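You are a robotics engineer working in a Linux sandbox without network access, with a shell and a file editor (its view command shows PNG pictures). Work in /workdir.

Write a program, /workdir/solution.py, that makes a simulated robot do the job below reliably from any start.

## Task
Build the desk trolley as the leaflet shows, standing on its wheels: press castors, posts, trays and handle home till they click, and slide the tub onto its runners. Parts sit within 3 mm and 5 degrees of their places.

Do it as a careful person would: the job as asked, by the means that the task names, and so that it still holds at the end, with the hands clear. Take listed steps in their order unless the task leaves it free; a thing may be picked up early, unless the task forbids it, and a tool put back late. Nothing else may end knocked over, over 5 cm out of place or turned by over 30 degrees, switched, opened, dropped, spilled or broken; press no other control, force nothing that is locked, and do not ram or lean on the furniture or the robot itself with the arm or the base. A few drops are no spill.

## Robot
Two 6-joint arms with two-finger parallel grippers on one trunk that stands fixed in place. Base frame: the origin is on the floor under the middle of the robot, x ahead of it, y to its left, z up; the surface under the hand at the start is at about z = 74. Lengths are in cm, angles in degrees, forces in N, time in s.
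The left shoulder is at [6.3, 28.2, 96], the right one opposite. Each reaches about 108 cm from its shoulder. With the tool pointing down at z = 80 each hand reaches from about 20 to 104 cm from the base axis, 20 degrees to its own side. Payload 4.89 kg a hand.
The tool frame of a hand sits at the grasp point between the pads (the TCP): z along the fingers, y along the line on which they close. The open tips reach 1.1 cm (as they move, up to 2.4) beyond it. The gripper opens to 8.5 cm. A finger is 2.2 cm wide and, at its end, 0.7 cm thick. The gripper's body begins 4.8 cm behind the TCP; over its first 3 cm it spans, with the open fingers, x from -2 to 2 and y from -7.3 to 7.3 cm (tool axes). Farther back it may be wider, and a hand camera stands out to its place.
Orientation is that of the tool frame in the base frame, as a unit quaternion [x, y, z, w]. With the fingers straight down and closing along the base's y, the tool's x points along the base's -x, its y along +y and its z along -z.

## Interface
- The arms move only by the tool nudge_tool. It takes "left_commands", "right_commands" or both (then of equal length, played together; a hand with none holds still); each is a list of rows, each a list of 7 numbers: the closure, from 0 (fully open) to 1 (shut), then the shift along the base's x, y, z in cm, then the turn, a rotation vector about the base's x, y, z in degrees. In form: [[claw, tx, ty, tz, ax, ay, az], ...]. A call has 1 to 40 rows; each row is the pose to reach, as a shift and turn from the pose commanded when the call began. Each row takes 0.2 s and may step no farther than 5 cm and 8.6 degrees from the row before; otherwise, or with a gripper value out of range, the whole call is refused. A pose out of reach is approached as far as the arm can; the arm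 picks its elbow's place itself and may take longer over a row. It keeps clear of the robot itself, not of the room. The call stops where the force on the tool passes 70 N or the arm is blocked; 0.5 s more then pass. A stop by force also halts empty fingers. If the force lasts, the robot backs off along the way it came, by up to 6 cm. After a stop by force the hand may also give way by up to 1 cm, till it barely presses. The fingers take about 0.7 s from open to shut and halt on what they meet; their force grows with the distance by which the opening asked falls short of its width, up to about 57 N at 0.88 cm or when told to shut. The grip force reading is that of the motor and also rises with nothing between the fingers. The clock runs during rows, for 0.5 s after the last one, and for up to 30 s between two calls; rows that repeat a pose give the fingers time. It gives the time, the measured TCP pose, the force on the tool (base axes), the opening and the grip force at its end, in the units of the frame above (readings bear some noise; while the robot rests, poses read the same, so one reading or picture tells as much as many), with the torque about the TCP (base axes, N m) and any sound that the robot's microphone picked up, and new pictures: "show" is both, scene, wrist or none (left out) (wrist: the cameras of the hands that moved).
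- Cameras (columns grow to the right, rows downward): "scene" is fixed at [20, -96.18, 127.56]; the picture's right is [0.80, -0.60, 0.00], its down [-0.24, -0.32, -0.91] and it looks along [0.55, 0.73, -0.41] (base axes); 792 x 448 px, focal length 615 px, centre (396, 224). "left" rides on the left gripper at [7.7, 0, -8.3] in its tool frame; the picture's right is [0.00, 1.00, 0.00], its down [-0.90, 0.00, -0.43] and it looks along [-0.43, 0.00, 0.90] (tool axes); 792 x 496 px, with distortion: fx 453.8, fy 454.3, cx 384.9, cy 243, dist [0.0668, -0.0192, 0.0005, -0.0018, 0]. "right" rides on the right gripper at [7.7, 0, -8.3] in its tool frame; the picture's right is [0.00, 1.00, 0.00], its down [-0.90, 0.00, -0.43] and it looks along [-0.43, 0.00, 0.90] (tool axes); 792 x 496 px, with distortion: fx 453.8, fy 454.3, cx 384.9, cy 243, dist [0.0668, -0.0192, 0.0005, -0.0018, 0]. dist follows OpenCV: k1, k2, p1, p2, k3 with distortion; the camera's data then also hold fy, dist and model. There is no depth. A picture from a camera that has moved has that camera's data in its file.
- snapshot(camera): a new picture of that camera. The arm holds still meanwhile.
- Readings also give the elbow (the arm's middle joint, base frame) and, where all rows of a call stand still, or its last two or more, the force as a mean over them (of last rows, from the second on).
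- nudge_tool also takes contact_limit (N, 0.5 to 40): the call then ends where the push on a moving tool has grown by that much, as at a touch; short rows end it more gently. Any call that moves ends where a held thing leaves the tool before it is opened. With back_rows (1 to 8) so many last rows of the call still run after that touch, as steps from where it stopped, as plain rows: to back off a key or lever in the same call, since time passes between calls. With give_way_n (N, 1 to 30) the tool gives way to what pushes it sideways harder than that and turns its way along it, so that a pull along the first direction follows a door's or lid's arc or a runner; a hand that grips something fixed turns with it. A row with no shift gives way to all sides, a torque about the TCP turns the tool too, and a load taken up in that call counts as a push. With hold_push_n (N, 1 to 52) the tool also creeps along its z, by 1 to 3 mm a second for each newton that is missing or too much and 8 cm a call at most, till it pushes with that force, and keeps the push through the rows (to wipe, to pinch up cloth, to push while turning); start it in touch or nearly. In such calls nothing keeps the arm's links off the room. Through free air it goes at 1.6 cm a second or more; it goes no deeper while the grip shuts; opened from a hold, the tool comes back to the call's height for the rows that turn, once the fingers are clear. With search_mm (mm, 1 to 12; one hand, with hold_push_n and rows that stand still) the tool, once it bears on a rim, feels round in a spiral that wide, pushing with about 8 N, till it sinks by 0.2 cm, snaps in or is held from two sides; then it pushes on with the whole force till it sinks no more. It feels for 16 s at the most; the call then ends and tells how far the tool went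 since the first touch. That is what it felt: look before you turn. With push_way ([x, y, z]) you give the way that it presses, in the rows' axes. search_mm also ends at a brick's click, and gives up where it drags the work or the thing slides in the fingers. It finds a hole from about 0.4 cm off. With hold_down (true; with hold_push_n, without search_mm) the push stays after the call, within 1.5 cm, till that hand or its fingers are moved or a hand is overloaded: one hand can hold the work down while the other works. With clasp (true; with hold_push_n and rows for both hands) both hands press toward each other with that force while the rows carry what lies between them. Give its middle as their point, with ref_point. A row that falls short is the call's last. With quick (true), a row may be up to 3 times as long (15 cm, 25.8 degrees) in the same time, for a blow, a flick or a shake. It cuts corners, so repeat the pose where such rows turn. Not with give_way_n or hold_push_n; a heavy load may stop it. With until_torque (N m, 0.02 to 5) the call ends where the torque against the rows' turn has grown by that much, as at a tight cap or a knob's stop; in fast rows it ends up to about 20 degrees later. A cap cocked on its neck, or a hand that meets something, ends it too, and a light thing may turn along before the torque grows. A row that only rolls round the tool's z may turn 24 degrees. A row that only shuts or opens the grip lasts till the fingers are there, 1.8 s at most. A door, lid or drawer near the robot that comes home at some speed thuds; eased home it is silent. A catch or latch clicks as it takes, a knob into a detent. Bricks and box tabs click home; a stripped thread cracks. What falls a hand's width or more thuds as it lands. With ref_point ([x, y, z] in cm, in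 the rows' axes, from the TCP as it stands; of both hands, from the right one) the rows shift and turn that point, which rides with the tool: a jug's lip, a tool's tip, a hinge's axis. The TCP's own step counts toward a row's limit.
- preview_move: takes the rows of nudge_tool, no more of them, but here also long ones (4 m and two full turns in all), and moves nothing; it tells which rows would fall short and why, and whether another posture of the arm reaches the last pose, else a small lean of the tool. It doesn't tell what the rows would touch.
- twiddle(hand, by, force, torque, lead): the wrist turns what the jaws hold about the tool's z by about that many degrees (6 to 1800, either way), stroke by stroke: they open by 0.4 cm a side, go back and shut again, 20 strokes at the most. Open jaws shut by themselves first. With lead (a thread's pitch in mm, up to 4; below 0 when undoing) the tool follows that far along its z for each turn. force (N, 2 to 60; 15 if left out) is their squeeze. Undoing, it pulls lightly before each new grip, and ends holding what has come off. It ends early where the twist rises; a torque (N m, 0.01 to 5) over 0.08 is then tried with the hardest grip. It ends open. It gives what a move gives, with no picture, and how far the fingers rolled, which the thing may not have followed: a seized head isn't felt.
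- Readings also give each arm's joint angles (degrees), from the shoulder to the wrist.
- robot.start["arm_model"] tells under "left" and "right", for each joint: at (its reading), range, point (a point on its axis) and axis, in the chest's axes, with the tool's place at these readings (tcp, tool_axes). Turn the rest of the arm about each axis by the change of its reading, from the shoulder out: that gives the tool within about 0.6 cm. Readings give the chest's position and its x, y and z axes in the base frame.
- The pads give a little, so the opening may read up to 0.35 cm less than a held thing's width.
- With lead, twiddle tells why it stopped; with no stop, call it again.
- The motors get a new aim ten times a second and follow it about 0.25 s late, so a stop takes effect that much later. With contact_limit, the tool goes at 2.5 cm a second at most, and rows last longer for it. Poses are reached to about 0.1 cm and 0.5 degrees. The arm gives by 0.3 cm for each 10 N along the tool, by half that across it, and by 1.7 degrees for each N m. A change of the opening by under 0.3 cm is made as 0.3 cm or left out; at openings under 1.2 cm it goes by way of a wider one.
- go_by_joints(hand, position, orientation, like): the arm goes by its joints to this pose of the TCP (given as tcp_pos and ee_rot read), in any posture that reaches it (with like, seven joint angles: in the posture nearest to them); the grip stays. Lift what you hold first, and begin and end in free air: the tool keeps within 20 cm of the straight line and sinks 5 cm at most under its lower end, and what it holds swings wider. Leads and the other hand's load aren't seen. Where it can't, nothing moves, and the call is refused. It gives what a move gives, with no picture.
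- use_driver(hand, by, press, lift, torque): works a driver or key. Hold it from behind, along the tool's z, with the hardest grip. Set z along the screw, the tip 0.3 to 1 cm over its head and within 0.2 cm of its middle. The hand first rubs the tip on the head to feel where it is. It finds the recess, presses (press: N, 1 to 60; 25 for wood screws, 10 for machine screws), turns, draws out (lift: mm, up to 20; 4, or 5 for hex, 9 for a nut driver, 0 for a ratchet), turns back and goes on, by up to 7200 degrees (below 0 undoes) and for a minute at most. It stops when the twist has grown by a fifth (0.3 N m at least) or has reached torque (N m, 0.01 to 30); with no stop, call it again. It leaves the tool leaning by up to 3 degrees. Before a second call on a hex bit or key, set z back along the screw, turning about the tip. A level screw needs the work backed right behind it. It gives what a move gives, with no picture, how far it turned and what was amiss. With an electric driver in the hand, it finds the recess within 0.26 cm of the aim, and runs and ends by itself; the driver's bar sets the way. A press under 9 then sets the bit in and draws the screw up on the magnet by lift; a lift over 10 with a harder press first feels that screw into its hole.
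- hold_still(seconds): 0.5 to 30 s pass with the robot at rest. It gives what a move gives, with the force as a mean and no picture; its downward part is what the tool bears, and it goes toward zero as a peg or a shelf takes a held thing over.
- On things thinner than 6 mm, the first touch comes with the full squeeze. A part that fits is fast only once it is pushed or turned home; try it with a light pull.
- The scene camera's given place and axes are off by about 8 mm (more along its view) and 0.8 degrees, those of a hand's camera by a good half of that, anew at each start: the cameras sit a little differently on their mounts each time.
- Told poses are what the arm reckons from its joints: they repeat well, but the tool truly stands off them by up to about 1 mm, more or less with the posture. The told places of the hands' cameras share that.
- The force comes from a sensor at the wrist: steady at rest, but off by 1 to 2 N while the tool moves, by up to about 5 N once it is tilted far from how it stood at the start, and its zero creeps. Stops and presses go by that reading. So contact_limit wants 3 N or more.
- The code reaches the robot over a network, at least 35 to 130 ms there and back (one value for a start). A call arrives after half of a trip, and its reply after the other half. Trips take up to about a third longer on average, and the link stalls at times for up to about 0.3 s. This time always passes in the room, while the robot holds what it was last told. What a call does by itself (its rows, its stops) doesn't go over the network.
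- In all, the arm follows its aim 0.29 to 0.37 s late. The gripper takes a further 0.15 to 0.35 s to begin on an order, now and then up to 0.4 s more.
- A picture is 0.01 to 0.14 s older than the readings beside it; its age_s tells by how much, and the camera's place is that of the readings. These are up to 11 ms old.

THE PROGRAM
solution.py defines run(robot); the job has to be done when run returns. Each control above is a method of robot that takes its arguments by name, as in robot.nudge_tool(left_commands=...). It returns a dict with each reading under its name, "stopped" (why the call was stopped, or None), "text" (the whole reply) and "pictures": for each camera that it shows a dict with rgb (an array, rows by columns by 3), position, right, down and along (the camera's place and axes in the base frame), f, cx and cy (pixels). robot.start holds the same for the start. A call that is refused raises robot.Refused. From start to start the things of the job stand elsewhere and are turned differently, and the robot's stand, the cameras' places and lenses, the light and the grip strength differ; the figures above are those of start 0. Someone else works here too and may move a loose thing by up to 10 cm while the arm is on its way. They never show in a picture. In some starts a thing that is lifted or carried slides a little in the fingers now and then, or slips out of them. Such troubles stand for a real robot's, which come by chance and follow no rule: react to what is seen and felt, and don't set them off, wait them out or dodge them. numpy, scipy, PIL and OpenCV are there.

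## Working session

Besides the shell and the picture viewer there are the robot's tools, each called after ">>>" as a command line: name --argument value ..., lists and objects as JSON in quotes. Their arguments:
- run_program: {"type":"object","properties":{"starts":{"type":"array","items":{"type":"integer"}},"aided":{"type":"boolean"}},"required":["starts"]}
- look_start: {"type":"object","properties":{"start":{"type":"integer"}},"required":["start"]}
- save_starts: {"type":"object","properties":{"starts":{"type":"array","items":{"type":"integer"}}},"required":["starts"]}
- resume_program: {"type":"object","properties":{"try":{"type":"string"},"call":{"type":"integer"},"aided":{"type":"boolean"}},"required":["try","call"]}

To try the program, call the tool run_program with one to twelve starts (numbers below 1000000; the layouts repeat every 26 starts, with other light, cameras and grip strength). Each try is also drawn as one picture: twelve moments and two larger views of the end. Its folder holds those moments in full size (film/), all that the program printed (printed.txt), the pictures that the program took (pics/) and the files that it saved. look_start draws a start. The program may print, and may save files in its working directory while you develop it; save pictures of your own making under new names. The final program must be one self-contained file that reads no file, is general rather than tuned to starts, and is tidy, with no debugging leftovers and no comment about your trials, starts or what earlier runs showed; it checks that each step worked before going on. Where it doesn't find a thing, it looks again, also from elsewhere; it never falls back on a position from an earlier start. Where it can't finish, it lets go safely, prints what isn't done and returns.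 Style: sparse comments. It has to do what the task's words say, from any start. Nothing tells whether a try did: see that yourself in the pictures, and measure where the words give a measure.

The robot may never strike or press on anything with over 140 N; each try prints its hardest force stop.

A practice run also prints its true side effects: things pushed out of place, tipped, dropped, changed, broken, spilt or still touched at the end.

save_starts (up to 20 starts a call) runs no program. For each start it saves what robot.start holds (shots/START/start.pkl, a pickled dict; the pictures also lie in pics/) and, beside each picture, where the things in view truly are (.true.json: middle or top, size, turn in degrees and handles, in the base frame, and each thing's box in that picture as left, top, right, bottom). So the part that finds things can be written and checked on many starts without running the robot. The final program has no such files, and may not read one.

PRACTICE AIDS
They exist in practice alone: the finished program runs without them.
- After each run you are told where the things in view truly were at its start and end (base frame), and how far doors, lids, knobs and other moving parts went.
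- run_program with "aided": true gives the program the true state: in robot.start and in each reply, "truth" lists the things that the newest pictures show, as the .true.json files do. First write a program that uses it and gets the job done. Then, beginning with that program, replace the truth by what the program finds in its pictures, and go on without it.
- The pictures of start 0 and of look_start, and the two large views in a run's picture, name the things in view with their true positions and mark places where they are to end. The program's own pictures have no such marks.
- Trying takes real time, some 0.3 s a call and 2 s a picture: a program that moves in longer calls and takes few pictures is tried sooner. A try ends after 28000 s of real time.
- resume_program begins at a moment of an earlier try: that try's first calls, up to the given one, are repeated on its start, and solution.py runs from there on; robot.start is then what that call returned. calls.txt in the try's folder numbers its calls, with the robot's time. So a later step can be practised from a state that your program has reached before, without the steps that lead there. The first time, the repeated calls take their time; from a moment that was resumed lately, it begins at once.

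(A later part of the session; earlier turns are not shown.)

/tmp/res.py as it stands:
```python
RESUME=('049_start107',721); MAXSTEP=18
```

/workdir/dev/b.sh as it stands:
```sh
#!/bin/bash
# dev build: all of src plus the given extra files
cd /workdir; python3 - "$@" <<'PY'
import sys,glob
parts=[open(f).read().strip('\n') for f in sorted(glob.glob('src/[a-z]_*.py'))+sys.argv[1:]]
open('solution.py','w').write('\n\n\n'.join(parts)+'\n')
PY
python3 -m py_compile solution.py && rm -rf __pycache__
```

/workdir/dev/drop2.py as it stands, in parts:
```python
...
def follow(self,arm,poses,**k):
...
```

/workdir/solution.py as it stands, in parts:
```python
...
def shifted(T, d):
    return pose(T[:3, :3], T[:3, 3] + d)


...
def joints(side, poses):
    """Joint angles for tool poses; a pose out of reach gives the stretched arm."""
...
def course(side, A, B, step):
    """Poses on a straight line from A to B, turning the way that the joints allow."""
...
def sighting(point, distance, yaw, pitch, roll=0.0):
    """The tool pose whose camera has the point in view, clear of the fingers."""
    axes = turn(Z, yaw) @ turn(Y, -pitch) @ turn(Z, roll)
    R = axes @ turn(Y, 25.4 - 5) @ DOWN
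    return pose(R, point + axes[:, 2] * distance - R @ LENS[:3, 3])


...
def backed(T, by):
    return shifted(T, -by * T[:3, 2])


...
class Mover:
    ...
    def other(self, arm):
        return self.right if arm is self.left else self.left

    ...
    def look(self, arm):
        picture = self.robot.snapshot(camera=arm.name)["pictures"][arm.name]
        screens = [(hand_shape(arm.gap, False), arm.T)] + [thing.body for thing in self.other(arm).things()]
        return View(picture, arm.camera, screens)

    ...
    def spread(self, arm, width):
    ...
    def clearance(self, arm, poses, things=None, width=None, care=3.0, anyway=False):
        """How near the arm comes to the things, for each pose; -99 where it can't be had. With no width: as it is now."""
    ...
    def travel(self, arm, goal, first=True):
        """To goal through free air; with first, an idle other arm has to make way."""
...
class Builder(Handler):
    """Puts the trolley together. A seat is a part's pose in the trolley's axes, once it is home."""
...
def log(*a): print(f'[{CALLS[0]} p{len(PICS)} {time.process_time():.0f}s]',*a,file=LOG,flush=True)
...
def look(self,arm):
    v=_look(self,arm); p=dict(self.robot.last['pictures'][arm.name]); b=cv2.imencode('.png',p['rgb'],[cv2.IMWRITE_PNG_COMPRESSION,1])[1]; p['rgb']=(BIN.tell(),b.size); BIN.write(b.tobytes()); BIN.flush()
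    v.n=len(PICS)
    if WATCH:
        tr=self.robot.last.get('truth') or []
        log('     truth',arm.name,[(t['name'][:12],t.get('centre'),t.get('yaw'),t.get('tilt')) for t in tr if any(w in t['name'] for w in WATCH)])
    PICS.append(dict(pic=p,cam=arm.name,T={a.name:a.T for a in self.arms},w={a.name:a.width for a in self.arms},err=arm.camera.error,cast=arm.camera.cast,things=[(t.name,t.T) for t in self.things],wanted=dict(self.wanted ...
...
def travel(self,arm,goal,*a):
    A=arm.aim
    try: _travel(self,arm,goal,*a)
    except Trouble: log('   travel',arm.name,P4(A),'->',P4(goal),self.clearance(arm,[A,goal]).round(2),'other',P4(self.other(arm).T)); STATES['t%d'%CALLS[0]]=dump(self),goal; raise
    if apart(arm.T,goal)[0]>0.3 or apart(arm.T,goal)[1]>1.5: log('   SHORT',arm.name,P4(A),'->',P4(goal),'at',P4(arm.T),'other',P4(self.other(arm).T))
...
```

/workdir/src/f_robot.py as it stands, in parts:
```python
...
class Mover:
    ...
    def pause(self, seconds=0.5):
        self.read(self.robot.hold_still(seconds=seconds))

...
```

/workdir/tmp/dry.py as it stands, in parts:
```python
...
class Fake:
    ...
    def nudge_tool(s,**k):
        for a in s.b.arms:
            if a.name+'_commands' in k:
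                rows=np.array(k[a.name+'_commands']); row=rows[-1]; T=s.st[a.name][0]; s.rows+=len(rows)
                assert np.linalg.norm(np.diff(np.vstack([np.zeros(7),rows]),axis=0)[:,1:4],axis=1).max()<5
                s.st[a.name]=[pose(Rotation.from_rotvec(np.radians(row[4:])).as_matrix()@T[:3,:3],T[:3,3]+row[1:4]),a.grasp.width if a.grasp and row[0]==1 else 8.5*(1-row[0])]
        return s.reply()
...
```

```bash
cd /workdir; ls runs/060_start297 | head; sed -n 316,330p runs/060_start297/calls.txt | cut -c1-330; grep -c thud runs/05[78]*/log.txt runs/060*/log.txt | grep -v ':0' | tr '\n' ' '; grep -B2 thud runs/05[789]*/log.txt runs/060*/log.txt | grep -A2 relax | grep -B1 thud | cut -c1-150 | head -30
```

```text
calls.txt
film
film.png
log.txt
pics
pics.bin
pics.pkl
printed.txt
solution.py
states.pkl
316 603.4 s nudge_tool
317 604.9 s nudge_tool
318 606.7 s nudge_tool
319 610.8 s nudge_tool
320 616.4 s nudge_tool
321 618.3 s nudge_tool
322 619.9 s nudge_tool
323 622.8 s nudge_tool
324 624.0 s nudge_tool
325 625.7 s nudge_tool
326 627.3 s nudge_tool
327 632.7 s nudge_tool
328 632.8 s snapshot
329 638.0 s nudge_tool
330 640.0 s nudge_tool
runs/057_start130/log.txt:2 runs/058_start210/log.txt:1 runs/060_start286/log.txt:2 runs/060_start288/log.txt:1 runs/060_start289/log.txt:1 runs/060_start290/log.txt:4 runs/060_start291/log.txt:2 runs/060_start297/log.txt:1 runs/060_start298/log.txt:3 runs/060_start299/log.txt:3 runs/060_start302/log.txt:1 runs/060_start307/log.txt:3 runs/060_start311/log.txt:1 runs/059_start260/log.txt-[360 p87 132s]    relax (63.84 -11.40 80.31 y89.8 t90.3) [-1.9 -2.8 -6. ] True
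runs/059_start260/log.txt:[362 p87 132s]    heard: thud
--
runs/059_start267/log.txt-[636 p136 178s]    relax (63.84 26.17 80.48 y-89.9 t89.9) [-0.1 -0.4 -1.8] True
runs/059_start267/log.txt:[640 p136 178s]    heard: thud, thud
--
runs/059_start272/log.txt-[418 p105 155s]    relax (63.79 -6.66 80.26 y89.9 t90.3) [1.9 4.3 0.4] True
runs/059_start272/log.txt:[420 p105 155s]    heard: thud
--
runs/059_start272/log.txt-[689 p176 213s]    relax (96.95 -8.31 89.96 y-122.7 t157.3) [-1.1 -1.8  5.9] False
runs/059_start272/log.txt:[691 p176 213s]    heard: thud
--
runs/059_start282/log.txt-[883 p182 221s]    relax (59.56 19.37 80.50 y90.0 t90.5) [-0.6  1.9 -5.1] True
runs/059_start282/log.txt:[887 p182 221s]    heard: thud, thud
--
runs/060_start297/log.txt-[323 p73 107s]    relax (68.72 -6.63 80.39 y90.3 t90.3) [ 0.3 -2.6  0.3] True
runs/060_start297/log.txt:[325 p73 107s]    heard: thud
```

```bash
cd /workdir; cat dev/r.sh; cat > /tmp/hook.py <<'E'
_lg=Builder.let_go
def let_go(self,arm):
    global VERBOSE
    b=arm.load is self.trolley
    if b:
        VERBOSE=600; ways = [backed(arm.aim, 6), shifted(arm.aim, 6 * Z), shifted(backed(arm.aim, 4), 4 * Z)]
        log('rooms',[self.clearance(arm, course(arm.side, arm.aim, T, 1.0), width=4.6).round(2) for T in ways],joints(arm.side,[arm.aim,ways[0]]).round(0))
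    _lg(self,arm); VERBOSE=0
Builder.let_go=let_go
E
dev/r.sh 060_start297 264 "MAXSTEP=5"; cat /tmp/hook.py >> solution.py
```

```text
#!/bin/bash
# build for resume: r.sh RUN CALL ['python statements']
cd /workdir; echo "RESUME=('$(basename runs/$1*)',$2); $3" > /tmp/res.py; dev/b.sh dev/rec.py /tmp/res.py
```

>>> resume_program --try "060_start297" --call 264 --aided true

```text
start 297: the program ran to its end; ended at 641 s after 63 calls; force stops 0; side effects: none; picture: runs/061_start297/film.png
truly, at the start (base frame, cm): desk trolley base middle [86.5, -6.5, 75.3], turned -90.0 degrees; small hanging tub middle [81.3, -46.9, 75.8], turned -81.0 degrees; small castor middle [73.0, -16.8, 74.7], turned 162.0 degrees; small castor middle [75.6, -6.2, 74.7], turned -92.0 degrees; small castor middle [76.4, -2.2, 74.7], turned -150.0 degrees; short post middle [73.6, 38.6, 79.5], turned -89.0 degrees; short post middle [73.8, 33.6, 79.5], turned -89.0 degrees; short post middle [73.9, 28.6, 79.5], turned -89.0 degrees; short post middle [74.0, 23.6, 79.5], turned -89.0 degrees; desk trolley shelf middle [97.1, 28.4, 75.3], turned -102.0 degrees; desk trolley top middle [105.2, -42.0, 75.8], turned -150.0 degrees; small push handle middle [67.7, 5.1, 75.4], turned -130.0 degrees; short post middle [79.0, 38.7, 79.5], turned -89.0 degrees; short post middle [79.2, 33.7, 79.5], turned -89.0 degrees; short post middle [79.3, 28.7, 79.5], turned -89.0 degrees; short post middle [79.4, 23.7, 79.5], turned -89.0 degrees
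truly, at the end (base frame, cm): desk trolley base middle [80.9, -9.1, 80.4], turned 78.0 degrees; small hanging tub middle [81.3, -46.9, 75.8], turned -81.0 degrees; small castor middle [77.2, 1.1, 78.2], turned 119.0 degrees; small castor middle [73.4, -16.9, 78.2], turned -140.0 degrees; short post middle [73.6, 38.6, 79.5], turned -89.0 degrees; short post middle [73.8, 33.6, 79.5], turned -89.0 degrees; short post middle [73.9, 28.6, 79.5], turned -89.0 degrees; short post middle [74.0, 23.6, 79.5], turned -89.0 degrees; desk trolley shelf middle [97.1, 28.4, 75.3], turned -102.0 degrees; desk trolley top middle [105.2, -42.0, 75.8], turned -150.0 degrees; small push handle middle [92.0, 46.7, 75.7], turned 103.0 degrees; short post middle [79.0, 38.7, 79.5], turned -89.0 degrees; short post middle [79.2, 33.7, 79.5], turned -89.0 degrees; short post middle [79.3, 28.7, 79.5], turned -89.0 degrees; short post middle [79.4, 23.7, 79.5], turned -89.0 degrees; small castor hood middle [73.1, -16.3, 76.2], turned to -255.7 degrees (shut 0.0, open 360.0)
truly, parts that move: small castor hood turns from 0 (shut) to 360 (open) degrees: -255.7 at the start, -255.7 to -255.7 on the way, -255.7 at the end
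```

```bash
cd /workdir; awk '/rooms/{f=1} f' runs/061_start297/log.txt | cut -c1-700 | head -14
```

```text
[323 p7 6s] rooms [array([0.78, 0.91, 1.35, 1.76, 2.31, 2.77, 2.8 ]), array([1.61, 2.58, 3.  , 3.  , 3.  , 3.  ]), array([1.37, 2.13, 2.91, 3.  , 3.  , 3.  ])] [[ 39.  78.  73. 241. 129. -90.]
 [ 43.  76.  81. 246. 133. -90.]]
[324 p7 6s] nudge_tool {'left_commands': (3, [0.5, 0.0, 0.0, 0.0, 0.0, 0.0, 0.0])} t: 633.4 | left_tcp_pos: [68.74, -6.56, 80.41] | left_ee_rot: [0.501, 0.501, 0.5, 0.498] | left_ft_force: [0.6, -2.5, 2.3] | left_mean force: [0.56, -2.24, 1.79] | left_torque: [0.0, 0.38, 0.43] | left_grip_width: 4.59 | left_gripper_force: 0.0 | left_joint angles: [39.1, 78.0, 0.0, 73.0, 240.7, 129.3, -89.9] | left_elbow: [37.81, 15.2, 104.81] | right_tcp_pos: [45.99, -45.99, 103.95] | right_ee_rot: [-0.086, 0.992, 0.009, 0.087] | right_ft_force: [-0.3, 0.0, -0.2] | right_mean force: [-0.19, 0.04, -0.34] | right_torque: [-0.02, -0.04, -0.01] | right_grip_width: 5.95 | right_gripper_force: 0.1 | right_joint an
[324 p7 6s]    heard: thud
[325 p7 6s] nudge_tool {'left_commands': (5, [0.5, -6.0, -0.0, 0.0, 0.0, 0.0, 0.0])} t: 635.1 | left_tcp_pos: [62.77, -6.62, 80.41] | left_ee_rot: [0.501, 0.502, 0.5, 0.497] | left_ft_force: [0.7, -2.1, 3.0] | left_torque: [0.01, 0.49, 0.37] | left_grip_width: 4.59 | left_gripper_force: 0.1 | left_joint angles: [43.0, 75.8, 0.0, 80.5, 245.9, 133.2, -89.9] | left_elbow: [35.6, 13.41, 106.4] | right_tcp_pos: [45.99, -46.0, 103.95] | right_ee_rot: [-0.086, 0.992, 0.009, 0.087] | right_ft_force: [-0.1, 0.0, -0.6] | right_torque: [-0.02, -0.02, -0.01] | right_grip_width: 5.95 | right_gripper_force: 0.1 | right_joint angles: [-29.4, -19.7, 0.0, 123.8, 111.8, 83.5, -38.9] | right_elbow: [-6.11, -34
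[327 p8 8s]    locate_trolley -> base(80.86 -9.15 79.09 y-101.9 t0.0) pics [7] scores [0.31]
[327 p8 8s] == step 6 wall 352
[327 p8 8s] end
```

```bash
cd /workdir; grep -h -A3 'set_down.*79.08' runs/058*/log.txt runs/060*/log.txt | grep -E 'relax.* t(89|9[01])' | cut -d']' -f2- | cut -c1-90 | head -30; cat > /tmp/hook.py <<'E'
_lg=Builder.let_go
def let_go(self,arm):
    b=arm.load is self.trolley
    if b:
        self.look(arm); o=self.other(arm); T=sighting(self.trolley.middle,30,75,72); self.travel(o,T); self.look(o); log('truth',[t for t in self.robot.last['truth'] if 'base' in t['name']],arm.width)
        self.spread(arm,3.0); self.look(o); self.spread(arm,3.6); self.look(o); self.spread(arm,4.6); self.look(o)
    _lg(self,arm)
    if b: raise Done
Builder.let_go=let_go
E
dev/r.sh 060_start297 264 "MAXSTEP=5"; cat /tmp/hook.py >> solution.py
```

```text
    relax (69.14 -11.04 80.37 y90.3 t90.3) [1.2 3.1 2.8] True
    relax (68.68 -22.26 80.38 y90.0 t90.6) [-0.1  2.3  0.6] True
    relax (63.88 -6.74 80.36 y90.1 t90.6) [ 0.6 -2.9  1.2] True
    relax (64.31 -6.34 80.38 y89.8 t89.9) [ 2.5 -1.  -0.3] True
    relax (69.52 -7.74 80.34 y89.7 t90.5) [ 4.6 -0.7 -0.7] True
    relax (59.03 -6.68 80.38 y89.9 t90.1) [1.2 2.4 0.8] True
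    relax (68.93 -6.26 80.38 y89.5 t90.2) [ 1.5 -2.1  0. ] True
    relax (63.76 -11.57 80.34 y90.2 t90.7) [-2.4 -1.1 -5.5] True
    relax (69.06 -21.55 80.39 y89.7 t90.5) [ 0.  -0.9 -1.4] True
    relax (69.69 -21.74 80.41 y90.3 t89.9) [2.6 0.3 0.1] True
    relax (59.30 1.61 80.40 y90.5 t90.2) [ 0.2 -0.1  3.4] True
    relax (69.00 -16.34 80.41 y90.0 t89.8) [-0.1  0.9 -1.7] True
    relax (63.87 -10.68 80.41 y89.8 t90.3) [0.2 2.2 1.1] True
    relax (68.67 -22.69 80.39 y90.2 t90.2) [5.5 0.3 1.8] True
    relax (63.88 -6.66 80.41 y90.1 t90.7) [-2.5  0.4  1.4] True
    relax (59.51 -1.46 80.37 y89.8 t90.2) [1.5 3.8 3. ] True
    relax (63.99 -6.62 80.37 y90.1 t90.2) [-0.6 -0.7 -0.2] True
    relax (68.72 -6.63 80.39 y90.3 t90.3) [ 0.3 -2.6  0.3] True
    relax (64.35 -6.46 80.41 y90.0 t90.0) [ 1.2 -1.9  2.8] True
    relax (69.01 -16.34 80.35 y90.7 t90.2) [ 2.1 -3.5  1.7] True
    relax (64.30 -11.50 80.42 y89.9 t90.5) [-1.6 -1.2 -1.6] True
    relax (63.82 -11.03 80.39 y89.7 t90.5) [0.  0.8 0.5] True
    relax (69.07 -21.35 80.40 y89.7 t90.8) [ 1.8 -2.3  0. ] True
    relax (69.04 -16.58 80.36 y89.9 t90.1) [ 4.4  1.6 -0.8] True
```

>>> resume_program --try "060_start297" --call 264 --aided true

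```text
start 297: the program ran to its end; ended at 646 s after 73 calls; force stops 0; side effects: none; picture: runs/062_start297/film.png
truly, at the start (base frame, cm): desk trolley base middle [86.5, -6.5, 75.3], turned -90.0 degrees; small hanging tub middle [81.3, -46.9, 75.8], turned -81.0 degrees; small castor middle [73.0, -16.8, 74.7], turned 162.0 degrees; small castor middle [75.6, -6.2, 74.7], turned -92.0 degrees; small castor middle [76.4, -2.2, 74.7], turned -150.0 degrees; short post middle [73.6, 38.6, 79.5], turned -89.0 degrees; short post middle [73.8, 33.6, 79.5], turned -89.0 degrees; short post middle [73.9, 28.6, 79.5], turned -89.0 degrees; short post middle [74.0, 23.6, 79.5], turned -89.0 degrees; desk trolley shelf middle [97.1, 28.4, 75.3], turned -102.0 degrees; desk trolley top middle [105.2, -42.0, 75.8], turned -150.0 degrees; small push handle middle [67.7, 5.1, 75.4], turned -130.0 degrees; short post middle [79.0, 38.7, 79.5], turned -89.0 degrees; short post middle [79.2, 33.7, 79.5], turned -89.0 degrees; short post middle [79.3, 28.7, 79.5], turned -89.0 degrees; short post middle [79.4, 23.7, 79.5], turned -89.0 degrees
truly, at the end (base frame, cm): desk trolley base middle [75.1, -6.7, 80.4], turned 90.0 degrees; small hanging tub middle [81.3, -46.9, 75.8], turned -81.0 degrees; small castor middle [80.9, -15.9, 78.2], turned -38.0 degrees; small castor middle [80.8, 2.5, 78.2], turned 44.0 degrees; small castor middle [69.4, 2.4, 78.2], turned 131.0 degrees; small castor middle [69.5, -16.0, 78.2], turned -128.0 degrees; short post middle [73.6, 38.6, 79.5], turned -89.0 degrees; short post middle [73.8, 33.6, 79.5], turned -89.0 degrees; short post middle [73.9, 28.6, 79.5], turned -89.0 degrees; short post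 middle [74.0, 23.6, 79.5], turned -89.0 degrees; desk trolley shelf middle [97.1, 28.4, 75.3], turned -102.0 degrees; desk trolley top middle [105.2, -42.0, 75.8], turned -150.0 degrees; small push handle middle [92.1, 46.7, 75.7], turned 103.0 degrees; short post middle [79.0, 38.7, 79.5], turned -89.0 degrees; short post middle [79.2, 33.7, 79.5], turned -89.0 degrees; short post middle [79.3, 28.7, 79.5], turned -89.0 degrees
```

```bash
cd /workdir; grep -E 'truth|thud|relax' runs/062_start297/log.txt | cut -c1-400; cd tmp; python3 pv.py 062_start297 7 8 10 11 -raw && echo ok
```

```text
[286 p4 3s]    relax (87.04 43.46 78.10 y101.2 t174.5) [-0.4 -0.3  0.9] False
[326 p7 6s]    relax (68.60 -6.65 80.39 y90.3 t90.6) [ 0.2 -2.3  0.7] False
[330 p9 6s] truth [{'name': 'desk trolley base', 'centre': [75.2, -6.7, 80.4], 'size': [21.2, 14.2, 2.6], 'yaw': 90.0, 'tilt': 0, 'foot_top_z': [79.1, 81.7]}] 2.51
ok
```

View /workdir/tmp/a.png

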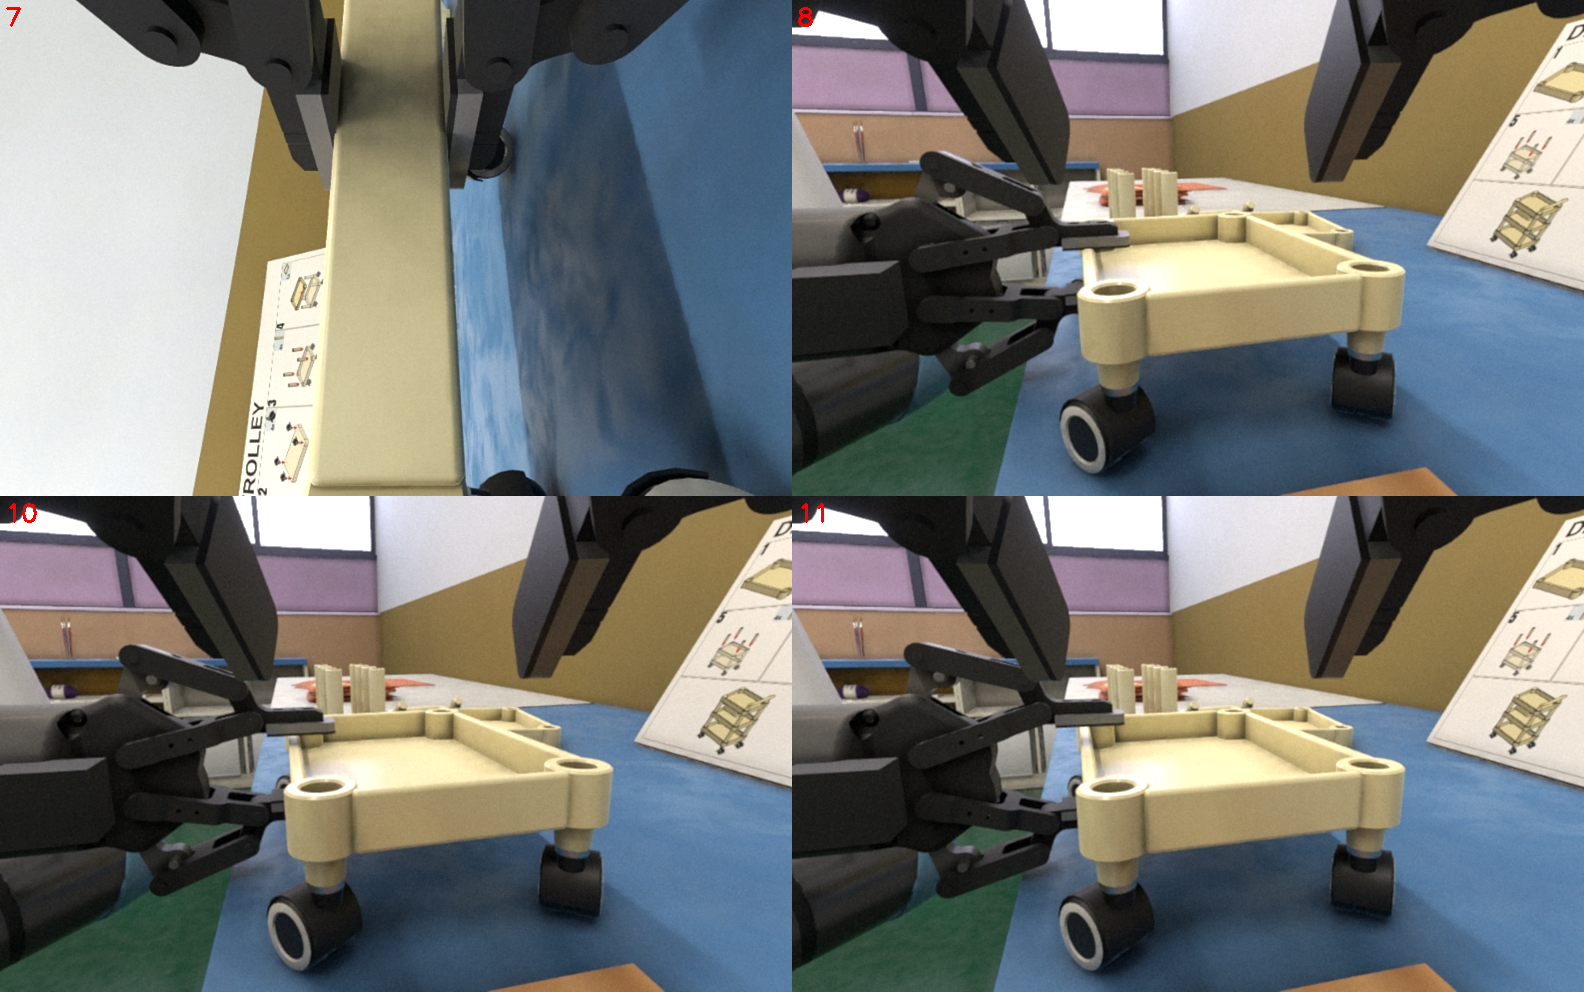

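```bash
cd /workdir; tail -22 runs/062_start297/calls.txt | tr '\n' ';'; echo; tail -9 runs/061_start297/calls.txt | tr '\n' ';'; cat > solution.py <<'E'
def run(robot):
    def tr(r): return [(t['name'][-6:],t['centre'],t['yaw'],t['tilt']) for t in r.get('truth') or [] if 'base' in t['name']]
    def show(r): print(r['t'],r['left_grip_width'],r['left_ft_force'],r['left_tcp_pos'],[l for l in r['text'].split('\n') if 'heard' in l],tr(r))
    show(robot.nudge_tool(left_commands=[[0.459,0,0,0,0,0,0]]*3,show='both'))
    show(robot.nudge_tool(left_commands=[[0.459,0,0,0,0,0,0]]*3,show='both'))
E
```

```text
316 611.2 s nudge_tool;317 612.4 s nudge_tool;318 614.7 s nudge_tool;319 616.7 s nudge_tool;320 618.0 s nudge_tool;321 619.6 s nudge_tool;322 621.3 s nudge_tool;323 627.2 s nudge_tool;324 629.2 s nudge_tool;325 630.7 s nudge_tool;326 633.6 s nudge_tool;327 634.8 s nudge_tool;328 634.9 s snapshot;329 638.3 s nudge_tool;330 638.4 s snapshot;331 640.2 s nudge_tool;332 640.3 s snapshot;333 642.1 s nudge_tool;334 642.2 s snapshot;335 644.0 s nudge_tool;336 644.1 s snapshot;337 645.8 s nudge_tool;
319 623.9 s nudge_tool;320 625.8 s nudge_tool;321 627.3 s nudge_tool;322 630.3 s nudge_tool;323 631.4 s nudge_tool;324 633.4 s nudge_tool;325 635.1 s nudge_tool;326 640.5 s nudge_tool;327 640.6 s snapshot;
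```

>>> resume_program --try "062_start297" --call 330 --aided true

```text
start 297: the program ran to its end; ended at 642 s after 2 calls; force stops 0; side effects: none; picture: runs/063_start297/film.png
truly, at the start (base frame, cm): desk trolley base middle [86.5, -6.5, 75.3], turned -90.0 degrees; small hanging tub middle [81.3, -46.9, 75.8], turned -81.0 degrees; small castor middle [73.0, -16.8, 74.7], turned 162.0 degrees; small castor middle [75.6, -6.2, 74.7], turned -92.0 degrees; small castor middle [76.4, -2.2, 74.7], turned -150.0 degrees; short post middle [73.6, 38.6, 79.5], turned -89.0 degrees; short post middle [73.8, 33.6, 79.5], turned -89.0 degrees; short post middle [73.9, 28.6, 79.5], turned -89.0 degrees; short post middle [74.0, 23.6, 79.5], turned -89.0 degrees; desk trolley shelf middle [97.1, 28.4, 75.3], turned -102.0 degrees; desk trolley top middle [105.2, -42.0, 75.8], turned -150.0 degrees; small push handle middle [67.7, 5.1, 75.4], turned -130.0 degrees; short post middle [79.0, 38.7, 79.5], turned -89.0 degrees; short post middle [79.2, 33.7, 79.5], turned -89.0 degrees; short post middle [79.3, 28.7, 79.5], turned -89.0 degrees; short post middle [79.4, 23.7, 79.5], turned -89.0 degrees
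truly, at the end (base frame, cm): desk trolley base middle [75.2, -6.7, 80.4], turned 90.0 degrees; small hanging tub middle [81.3, -46.9, 75.8], turned -81.0 degrees; small castor middle [80.9, -15.8, 78.2], turned -38.0 degrees; small castor middle [80.9, 2.6, 78.2], turned 44.0 degrees; small castor middle [69.5, 2.5, 78.2], turned 131.0 degrees; small castor middle [69.5, -15.9, 78.2], turned -128.0 degrees; short post middle [73.6, 38.6, 79.5], turned -89.0 degrees; short post middle [73.8, 33.6, 79.5], turned -89.0 degrees; short post middle [73.9, 28.6, 79.5], turned -89.0 degrees; short post middle [74.0, 23.6, 79.5], turned -89.0 degrees; desk trolley shelf middle [97.1, 28.4, 75.3], turned -102.0 degrees; desk trolley top middle [105.2, -42.0, 75.8], turned -150.0 degrees; small push handle middle [92.1, 46.7, 75.7], turned 103.0 degrees; short post middle [79.0, 38.7, 79.5], turned -89.0 degrees; short post middle [79.2, 33.7, 79.5], turned -89.0 degrees; short post middle [79.3, 28.7, 79.5], turned -89.0 degrees
truly, parts that move: small castor hood turns from 0 (shut) to 360 (open) degrees: 104.5 at the start, 104.5 to 104.5 on the way, 104.5 at the end
640.1 4.65 [0.2, -2.1, 2.7] [68.6, -6.64, 80.36] [] [('y base', [75.2, -6.7, 80.4], 90.0, 0)]
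641.5 4.65 [0.2, -2.2, 2.6] [68.6, -6.63, 80.37] [] [('y base', [75.2, -6.7, 80.4], 90.0, 0)]
```

```bash
cd /workdir; cat > solution.py <<'E'
def run(robot):
    def tr(r): return [(t['name'][-6:],t['centre'],t.get('yaw'),t.get('tilt')) for t in r.get('truth') or [] if 'base' in t['name'] or 'castor' in t['name'] and 'block' not in t['name']]
    def show(r): print(r['t'],r['left_grip_width'],r['left_ft_force'],r['left_torque'],r['left_tcp_pos'],[l for l in r['text'].split('\n') if 'heard' in l],tr(r))
    print(tr(robot.snapshot(camera='scene'))); robot.snapshot(camera='left')
    show(robot.nudge_tool(left_commands=[[0.459,0,0,0,0,0,0]]*3,show='both'))
    show(robot.nudge_tool(left_commands=[[0.459,0,0,0,0,0,0]]*3,show='both'))
E
```

```text
(no output)
```

>>> resume_program --try "061_start297" --call 323 --aided true

```text
start 297: the program ran to its end; ended at 635 s after 4 calls; force stops 0; side effects: none; picture: runs/064_start297/film.png
truly, at the start (base frame, cm): desk trolley base middle [86.5, -6.5, 75.3], turned -90.0 degrees; small hanging tub middle [81.3, -46.9, 75.8], turned -81.0 degrees; small castor middle [73.0, -16.8, 74.7], turned 162.0 degrees; small castor middle [75.6, -6.2, 74.7], turned -92.0 degrees; small castor middle [76.4, -2.2, 74.7], turned -150.0 degrees; short post middle [73.6, 38.6, 79.5], turned -89.0 degrees; short post middle [73.8, 33.6, 79.5], turned -89.0 degrees; short post middle [73.9, 28.6, 79.5], turned -89.0 degrees; short post middle [74.0, 23.6, 79.5], turned -89.0 degrees; desk trolley shelf middle [97.1, 28.4, 75.3], turned -102.0 degrees; desk trolley top middle [105.2, -42.0, 75.8], turned -150.0 degrees; small push handle middle [67.7, 5.1, 75.4], turned -130.0 degrees; short post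 middle [79.0, 38.7, 79.5], turned -89.0 degrees; short post middle [79.2, 33.7, 79.5], turned -89.0 degrees; short post middle [79.3, 28.7, 79.5], turned -89.0 degrees; short post middle [79.4, 23.7, 79.5], turned -89.0 degrees
truly, at the end (base frame, cm): desk trolley base middle [75.2, -6.5, 80.4], turned 91.0 degrees; small hanging tub middle [81.3, -46.9, 75.8], turned -81.0 degrees; small castor middle [81.1, -15.7, 78.2], turned -38.0 degrees; small castor middle [69.4, 2.6, 78.2], turned 132.0 degrees; small castor middle [69.7, -15.8, 78.2], turned -127.0 degrees; short post middle [73.6, 38.6, 79.5], turned -89.0 degrees; short post middle [73.8, 33.6, 79.5], turned -89.0 degrees; short post middle [73.9, 28.6, 79.5], turned -89.0 degrees; short post middle [74.0, 23.6, 79.5], turned -89.0 degrees; desk trolley shelf middle [97.1, 28.4, 75.3], turned -102.0 degrees; desk trolley top middle [105.2, -42.0, 75.8], turned -150.0 degrees; small push handle middle [92.0, 46.6, 75.7], turned 103.0 degrees; short post middle [79.0, 38.7, 79.5], turned -89.0 degrees; short post middle [79.2, 33.7, 79.5], turned -89.0 degrees; short post middle [79.3, 28.7, 79.5], turned -89.0 degrees; short post middle [79.4, 23.7, 79.5], turned -89.0 degrees
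[('y base', [75.2, -6.6, 80.5], 91.0, 0), ('castor', [81.1, -15.7, 78.3], -38.0, 180), ('castor', [80.8, 2.7, 78.4], 44.0, 180), ('castor', [69.4, 2.6, 78.3], 132.0, 180), ('castor', [69.7, -15.8, 78.3], -127.0, 180)]
633.6 4.65 [0.6, -1.7, 3.6] [0.01, 0.57, 0.31] [68.73, -6.57, 80.44] [] [('y base', [75.2, -6.5, 80.4], 91.0, 0), ('castor', [81.1, -15.7, 78.2], -38.0, 180), ('castor', [80.8, 2.7, 78.2], 44.0, 180), ('castor', [69.4, 2.6, 78.2], 132.0, 180), ('castor', [69.7, -15.8, 78.2], -127.0, 180)]
635.0 4.65 [0.3, -1.5, 3.1] [0.0, 0.5, 0.29] [68.73, -6.57, 80.44] [] [('y base', [75.2, -6.5, 80.4], 91.0, 0), ('castor', [81.1, -15.7, 78.2], -38.0, 180), ('castor', [80.8, 2.7, 78.2], 44.0, 180), ('castor', [69.4, 2.6, 78.2], 132.0, 180), ('castor', [69.7, -15.8, 78.2], -127.0, 180)]
```

```bash
cd /workdir; cat > solution.py <<'E'
def run(robot):
    def tr(r): return [(t['name'][-6:],t['centre'],t.get('yaw'),t.get('tilt')) for t in r.get('truth') or [] if 'base' in t['name']]
    def show(r): print(r['t'],r['left_grip_width'],r['left_ft_force'],r['left_torque'],r['left_tcp_pos'],[l for l in r['text'].split('\n') if 'heard' in l],tr(r))
    show(robot.nudge_tool(left_commands=[[1-4.6/8.5,0,0,0,0,0,0]]*3,show='both'))
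    show(robot.nudge_tool(left_commands=[[1-4.6/8.5,0,0,0,0,0,0]]*3,show='both'))
E
```

```text
(no output)
```

>>> resume_program --try "061_start297" --call 323 --aided true

```text
start 297: the program ran to its end; ended at 635 s after 2 calls; force stops 0; side effects: none; picture: runs/065_start297/film.png
truly, at the start (base frame, cm): desk trolley base middle [86.5, -6.5, 75.3], turned -90.0 degrees; small hanging tub middle [81.3, -46.9, 75.8], turned -81.0 degrees; small castor middle [73.0, -16.8, 74.7], turned 162.0 degrees; small castor middle [75.6, -6.2, 74.7], turned -92.0 degrees; small castor middle [76.4, -2.2, 74.7], turned -150.0 degrees; short post middle [73.6, 38.6, 79.5], turned -89.0 degrees; short post middle [73.8, 33.6, 79.5], turned -89.0 degrees; short post middle [73.9, 28.6, 79.5], turned -89.0 degrees; short post middle [74.0, 23.6, 79.5], turned -89.0 degrees; desk trolley shelf middle [97.1, 28.4, 75.3], turned -102.0 degrees; desk trolley top middle [105.2, -42.0, 75.8], turned -150.0 degrees; small push handle middle [67.7, 5.1, 75.4], turned -130.0 degrees; short post middle [79.0, 38.7, 79.5], turned -89.0 degrees; short post middle [79.2, 33.7, 79.5], turned -89.0 degrees; short post middle [79.3, 28.7, 79.5], turned -89.0 degrees; short post middle [79.4, 23.7, 79.5], turned -89.0 degrees
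truly, at the end (base frame, cm): desk trolley base middle [75.2, -6.5, 80.4], turned 91.0 degrees; small hanging tub middle [81.3, -46.9, 75.8], turned -81.0 degrees; small castor middle [81.1, -15.7, 78.2], turned -38.0 degrees; small castor middle [69.4, 2.6, 78.2], turned 132.0 degrees; small castor middle [69.7, -15.8, 78.2], turned -127.0 degrees; short post middle [73.6, 38.6, 79.5], turned -89.0 degrees; short post middle [73.8, 33.6, 79.5], turned -89.0 degrees; short post middle [73.9, 28.6, 79.5], turned -89.0 degrees; short post middle [74.0, 23.6, 79.5], turned -89.0 degrees; desk trolley shelf middle [97.1, 28.4, 75.3], turned -102.0 degrees; desk trolley top middle [105.2, -42.0, 75.8], turned -150.0 degrees; small push handle middle [92.0, 46.6, 75.7], turned 103.0 degrees; short post middle [79.0, 38.7, 79.5], turned -89.0 degrees; short post middle [79.2, 33.7, 79.5], turned -89.0 degrees; short post middle [79.3, 28.7, 79.5], turned -89.0 degrees; short post middle [79.4, 23.7, 79.5], turned -89.0 degrees
truly, parts that move: small castor hood turns from 0 (shut) to 360 (open) degrees: 106.4 at the start, 106.4 to 106.4 on the way, 106.4 at the end
633.1 4.65 [0.5, -1.6, 2.2] [0.02, 0.37, 0.32] [68.73, -6.57, 80.44] [] [('y base', [75.2, -6.5, 80.4], 91.0, 0)]
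634.5 4.65 [0.5, -1.8, 2.1] [0.01, 0.34, 0.34] [68.73, -6.57, 80.44] [] [('y base', [75.2, -6.5, 80.4], 91.0, 0)]
```

```bash
cd /workdir; cat > solution.py <<'E'
import numpy as np, time
def run(robot):
    rng=np.random.default_rng(0)
    def tr(r): return [(t['centre'],t.get('yaw'),t.get('tilt')) for t in r.get('truth') or [] if 'base' in t['name']]
    c=1-4.6/8.5; z=0
    for k in range(40):
        time.sleep(0.3)
        r=robot.nudge_tool(left_commands=[[c,0,0,0,0,0,0]]*3,show='scene' if k%8==7 else 'none') if k%8==7 else robot.nudge_tool(left_commands=[[c,0,0,0,0,0,0]]*3)
        h=[l for l in r['text'].split('\n') if 'heard' in l]
        if h or k%8==7: print(k,round(z,2),r['left_grip_width'],h,tr(robot.snapshot(camera='scene')))
        if h: break
        r=robot.nudge_tool(left_commands=[[c,0,0,-z,0,0,0]]*2)
        r=robot.nudge_tool(left_commands=[[1,0,0,0,0,0,0]]*3)
        z=rng.uniform(-0.15,0.3)
        r=robot.nudge_tool(left_commands=[[1,0,0,2,0,0,0]]*2+[[1,0,0,z,0,0,0]]*3)
E
```

```text
(no output)
```

>>> resume_program --try "061_start297" --call 323 --aided true

```text
start 297: the program ran to its end; ended at 910 s after 165 calls; force stops 0; side effects: dt base is still touched; picture: runs/066_start297/film.png
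truly, at the start (base frame, cm): desk trolley base middle [86.5, -6.5, 75.3], turned -90.0 degrees; small hanging tub middle [81.3, -46.9, 75.8], turned -81.0 degrees; small castor middle [73.0, -16.8, 74.7], turned 162.0 degrees; small castor middle [75.6, -6.2, 74.7], turned -92.0 degrees; small castor middle [76.4, -2.2, 74.7], turned -150.0 degrees; short post middle [73.6, 38.6, 79.5], turned -89.0 degrees; short post middle [73.8, 33.6, 79.5], turned -89.0 degrees; short post middle [73.9, 28.6, 79.5], turned -89.0 degrees; short post middle [74.0, 23.6, 79.5], turned -89.0 degrees; desk trolley shelf middle [97.1, 28.4, 75.3], turned -102.0 degrees; desk trolley top middle [105.2, -42.0, 75.8], turned -150.0 degrees; small push handle middle [67.7, 5.1, 75.4], turned -130.0 degrees; short post middle [79.0, 38.7, 79.5], turned -89.0 degrees; short post middle [79.2, 33.7, 79.5], turned -89.0 degrees; short post middle [79.3, 28.7, 79.5], turned -89.0 degrees; short post middle [79.4, 23.7, 79.5], turned -89.0 degrees
truly, at the end (base frame, cm): desk trolley base middle [74.3, -6.7, 80.6], turned 91.0 degrees; small hanging tub middle [81.3, -46.9, 75.8], turned -81.0 degrees; small castor middle [68.5, 2.4, 78.3], turned 132.0 degrees; small castor middle [68.8, -16.0, 78.3], turned -127.0 degrees; short post middle [73.6, 38.6, 79.5], turned -89.0 degrees; short post middle [73.8, 33.6, 79.5], turned -89.0 degrees; short post middle [73.9, 28.6, 79.5], turned -89.0 degrees; short post middle [74.0, 23.6, 79.5], turned -89.0 degrees; desk trolley shelf middle [97.1, 28.4, 75.3], turned -102.0 degrees; desk trolley top middle [105.2, -42.0, 75.8], turned -150.0 degrees; small push handle middle [92.0, 46.6, 75.7], turned 103.0 degrees; short post middle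 [79.0, 38.7, 79.5], turned -89.0 degrees; short post middle [79.2, 33.7, 79.5], turned -89.0 degrees; short post middle [79.3, 28.7, 79.5], turned -89.0 degrees; short post middle [79.4, 23.7, 79.5], turned -89.0 degrees; small castor hood middle [68.8, -15.3, 76.3], turned to 139.9 degrees (shut 0.0, open 360.0)
truly, parts that move: small castor hood turns from 0 (shut) to 360 (open) degrees: 106.4 at the start, 104.8 to 140.6 on the way, 139.9 at the end
7 0.12 4.65 [] [([75.2, -6.5, 80.4], 91.0, 0)]
15 0.18 4.65 [] [([74.8, -6.4, 80.4], 90.0, 0)]
23 0.15 4.65 [] [([74.8, -6.4, 80.4], 90.0, 0)]
31 0.16 4.65 [] [([74.2, -6.3, 80.4], 90.0, 0)]
39 0.27 4.65 [] [([74.3, -6.7, 80.4], 91.0, 0)]
```

```bash
cd /workdir; grep -c -E 'held th' runs/059_start260/log.txt runs/059_start272/log.txt; cat > /tmp/hook.py <<'E'
_lg=Builder.let_go
def let_go(self,arm):
    b=arm.load is self.trolley
    if b:
        tr=lambda: [(t['centre'],t.get('yaw'),t.get('tilt')) for t in self.robot.snapshot(camera='scene').get('truth') or [] if 'base' in t['name']]
        arm.load=None
        arm.claw=1-4.6/8.5; self.follow(arm,[arm.aim]*3); print(arm.width,arm.force,self.robot.last['text'].count('thud'),tr())
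        self.pause(2); print(tr()); raise Done
    _lg(self,arm)
Builder.let_go=let_go
E
dev/r.sh 060_start297 264 "MAXSTEP=5"; cat /tmp/hook.py >> solution.py
```

```text
runs/059_start260/log.txt:0
runs/059_start272/log.txt:1
```

>>> resume_program --try "060_start297" --call 264 --aided true

```text
start 297: the program ran to its end; ended at 653 s after 78 calls; force stops 0; side effects: none; picture: runs/067_start297/film.png
truly, at the start (base frame, cm): desk trolley base middle [86.5, -6.5, 75.3], turned -90.0 degrees; small hanging tub middle [81.3, -46.9, 75.8], turned -81.0 degrees; small castor middle [73.0, -16.8, 74.7], turned 162.0 degrees; small castor middle [75.6, -6.2, 74.7], turned -92.0 degrees; small castor middle [76.4, -2.2, 74.7], turned -150.0 degrees; short post middle [73.6, 38.6, 79.5], turned -89.0 degrees; short post middle [73.8, 33.6, 79.5], turned -89.0 degrees; short post middle [73.9, 28.6, 79.5], turned -89.0 degrees; short post middle [74.0, 23.6, 79.5], turned -89.0 degrees; desk trolley shelf middle [97.1, 28.4, 75.3], turned -102.0 degrees; desk trolley top middle [105.2, -42.0, 75.8], turned -150.0 degrees; small push handle middle [67.7, 5.1, 75.4], turned -130.0 degrees; short post middle [79.0, 38.7, 79.5], turned -89.0 degrees; short post middle [79.2, 33.7, 79.5], turned -89.0 degrees; short post middle [79.3, 28.7, 79.5], turned -89.0 degrees; short post middle [79.4, 23.7, 79.5], turned -89.0 degrees
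truly, at the end (base frame, cm): desk trolley base middle [76.4, -6.6, 80.4], turned 90.0 degrees; small hanging tub middle [81.3, -46.9, 75.8], turned -81.0 degrees; small castor middle [82.1, -15.8, 78.2], turned -38.0 degrees; small castor middle [82.2, 2.6, 78.2], turned 44.0 degrees; small castor middle [70.8, 2.6, 78.2], turned 131.0 degrees; small castor middle [70.7, -15.8, 78.2], turned -128.0 degrees; short post middle [73.6, 38.6, 79.5], turned -89.0 degrees; short post middle [73.8, 33.6, 79.5], turned -89.0 degrees; short post middle [73.9, 28.6, 79.5], turned -89.0 degrees; short post middle [74.0, 23.6, 79.5], turned -89.0 degrees; desk trolley shelf middle [97.1, 28.4, 75.3], turned -102.0 degrees; desk trolley top middle [105.2, -42.0, 75.8], turned -150.0 degrees; small push handle middle [91.9, 46.7, 75.7], turned 102.0 degrees; short post middle [79.0, 38.7, 79.5], turned -89.0 degrees; short post middle [79.2, 33.7, 79.5], turned -89.0 degrees; short post middle [79.3, 28.7, 79.5], turned -89.0 degrees
4.68 [ 0.5 -2.1  1.7] 0 [([76.4, -6.6, 80.4], 90.0, 0)]
[([76.4, -6.6, 80.4], 90.0, 0)]
```

```bash
cd /workdir; ls; ls src dev; wc -l src/*; cat dev/b.sh; cat dev/r.sh
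```

```text
dev
pics
runs
shots
solution.py
src
start0
tmp
dev:
b.sh
drop.py
drop2.py
e1.py
e10.py
e11.py
e11b.py
e12.py
e13.py
e14.py
e15.py
e16.py
e17.py
e18.py
e19.py
e2.py
e3.py
e30.py
e31.py
e4.py
e5.py
e6.py
e7.py
e8.py
e9.py
ed.py
r.sh
rec.py
s1.py
s2.py
s3.py
s4.py
s5.py
xb.sh
xlib.py
xm.py

src:
a_geom.py
b_shape.py
c_kin.py
d_vision.py
e_parts.py
f_robot.py
g_find.py
h_look.py
i_grasp.py
j_job.py
   108 src/a_geom.py
   146 src/b_shape.py
    90 src/c_kin.py
   291 src/d_vision.py
   155 src/e_parts.py
   298 src/f_robot.py
   382 src/g_find.py
   253 src/h_look.py
   310 src/i_grasp.py
   536 src/j_job.py
  2569 total
#!/bin/bash
# dev build: all of src plus the given extra files
cd /workdir; python3 - "$@" <<'PY'
import sys,glob
parts=[open(f).read().strip('\n') for f in sorted(glob.glob('src/[a-z]_*.py'))+sys.argv[1:]]
open('solution.py','w').write('\n\n\n'.join(parts)+'\n')
PY
python3 -m py_compile solution.py && rm -rf __pycache__
#!/bin/bash
# build for resume: r.sh RUN CALL ['python statements']
cd /workdir; echo "RESUME=('$(basename runs/$1*)',$2); $3" > /tmp/res.py; dev/b.sh dev/rec.py /tmp/res.py
```

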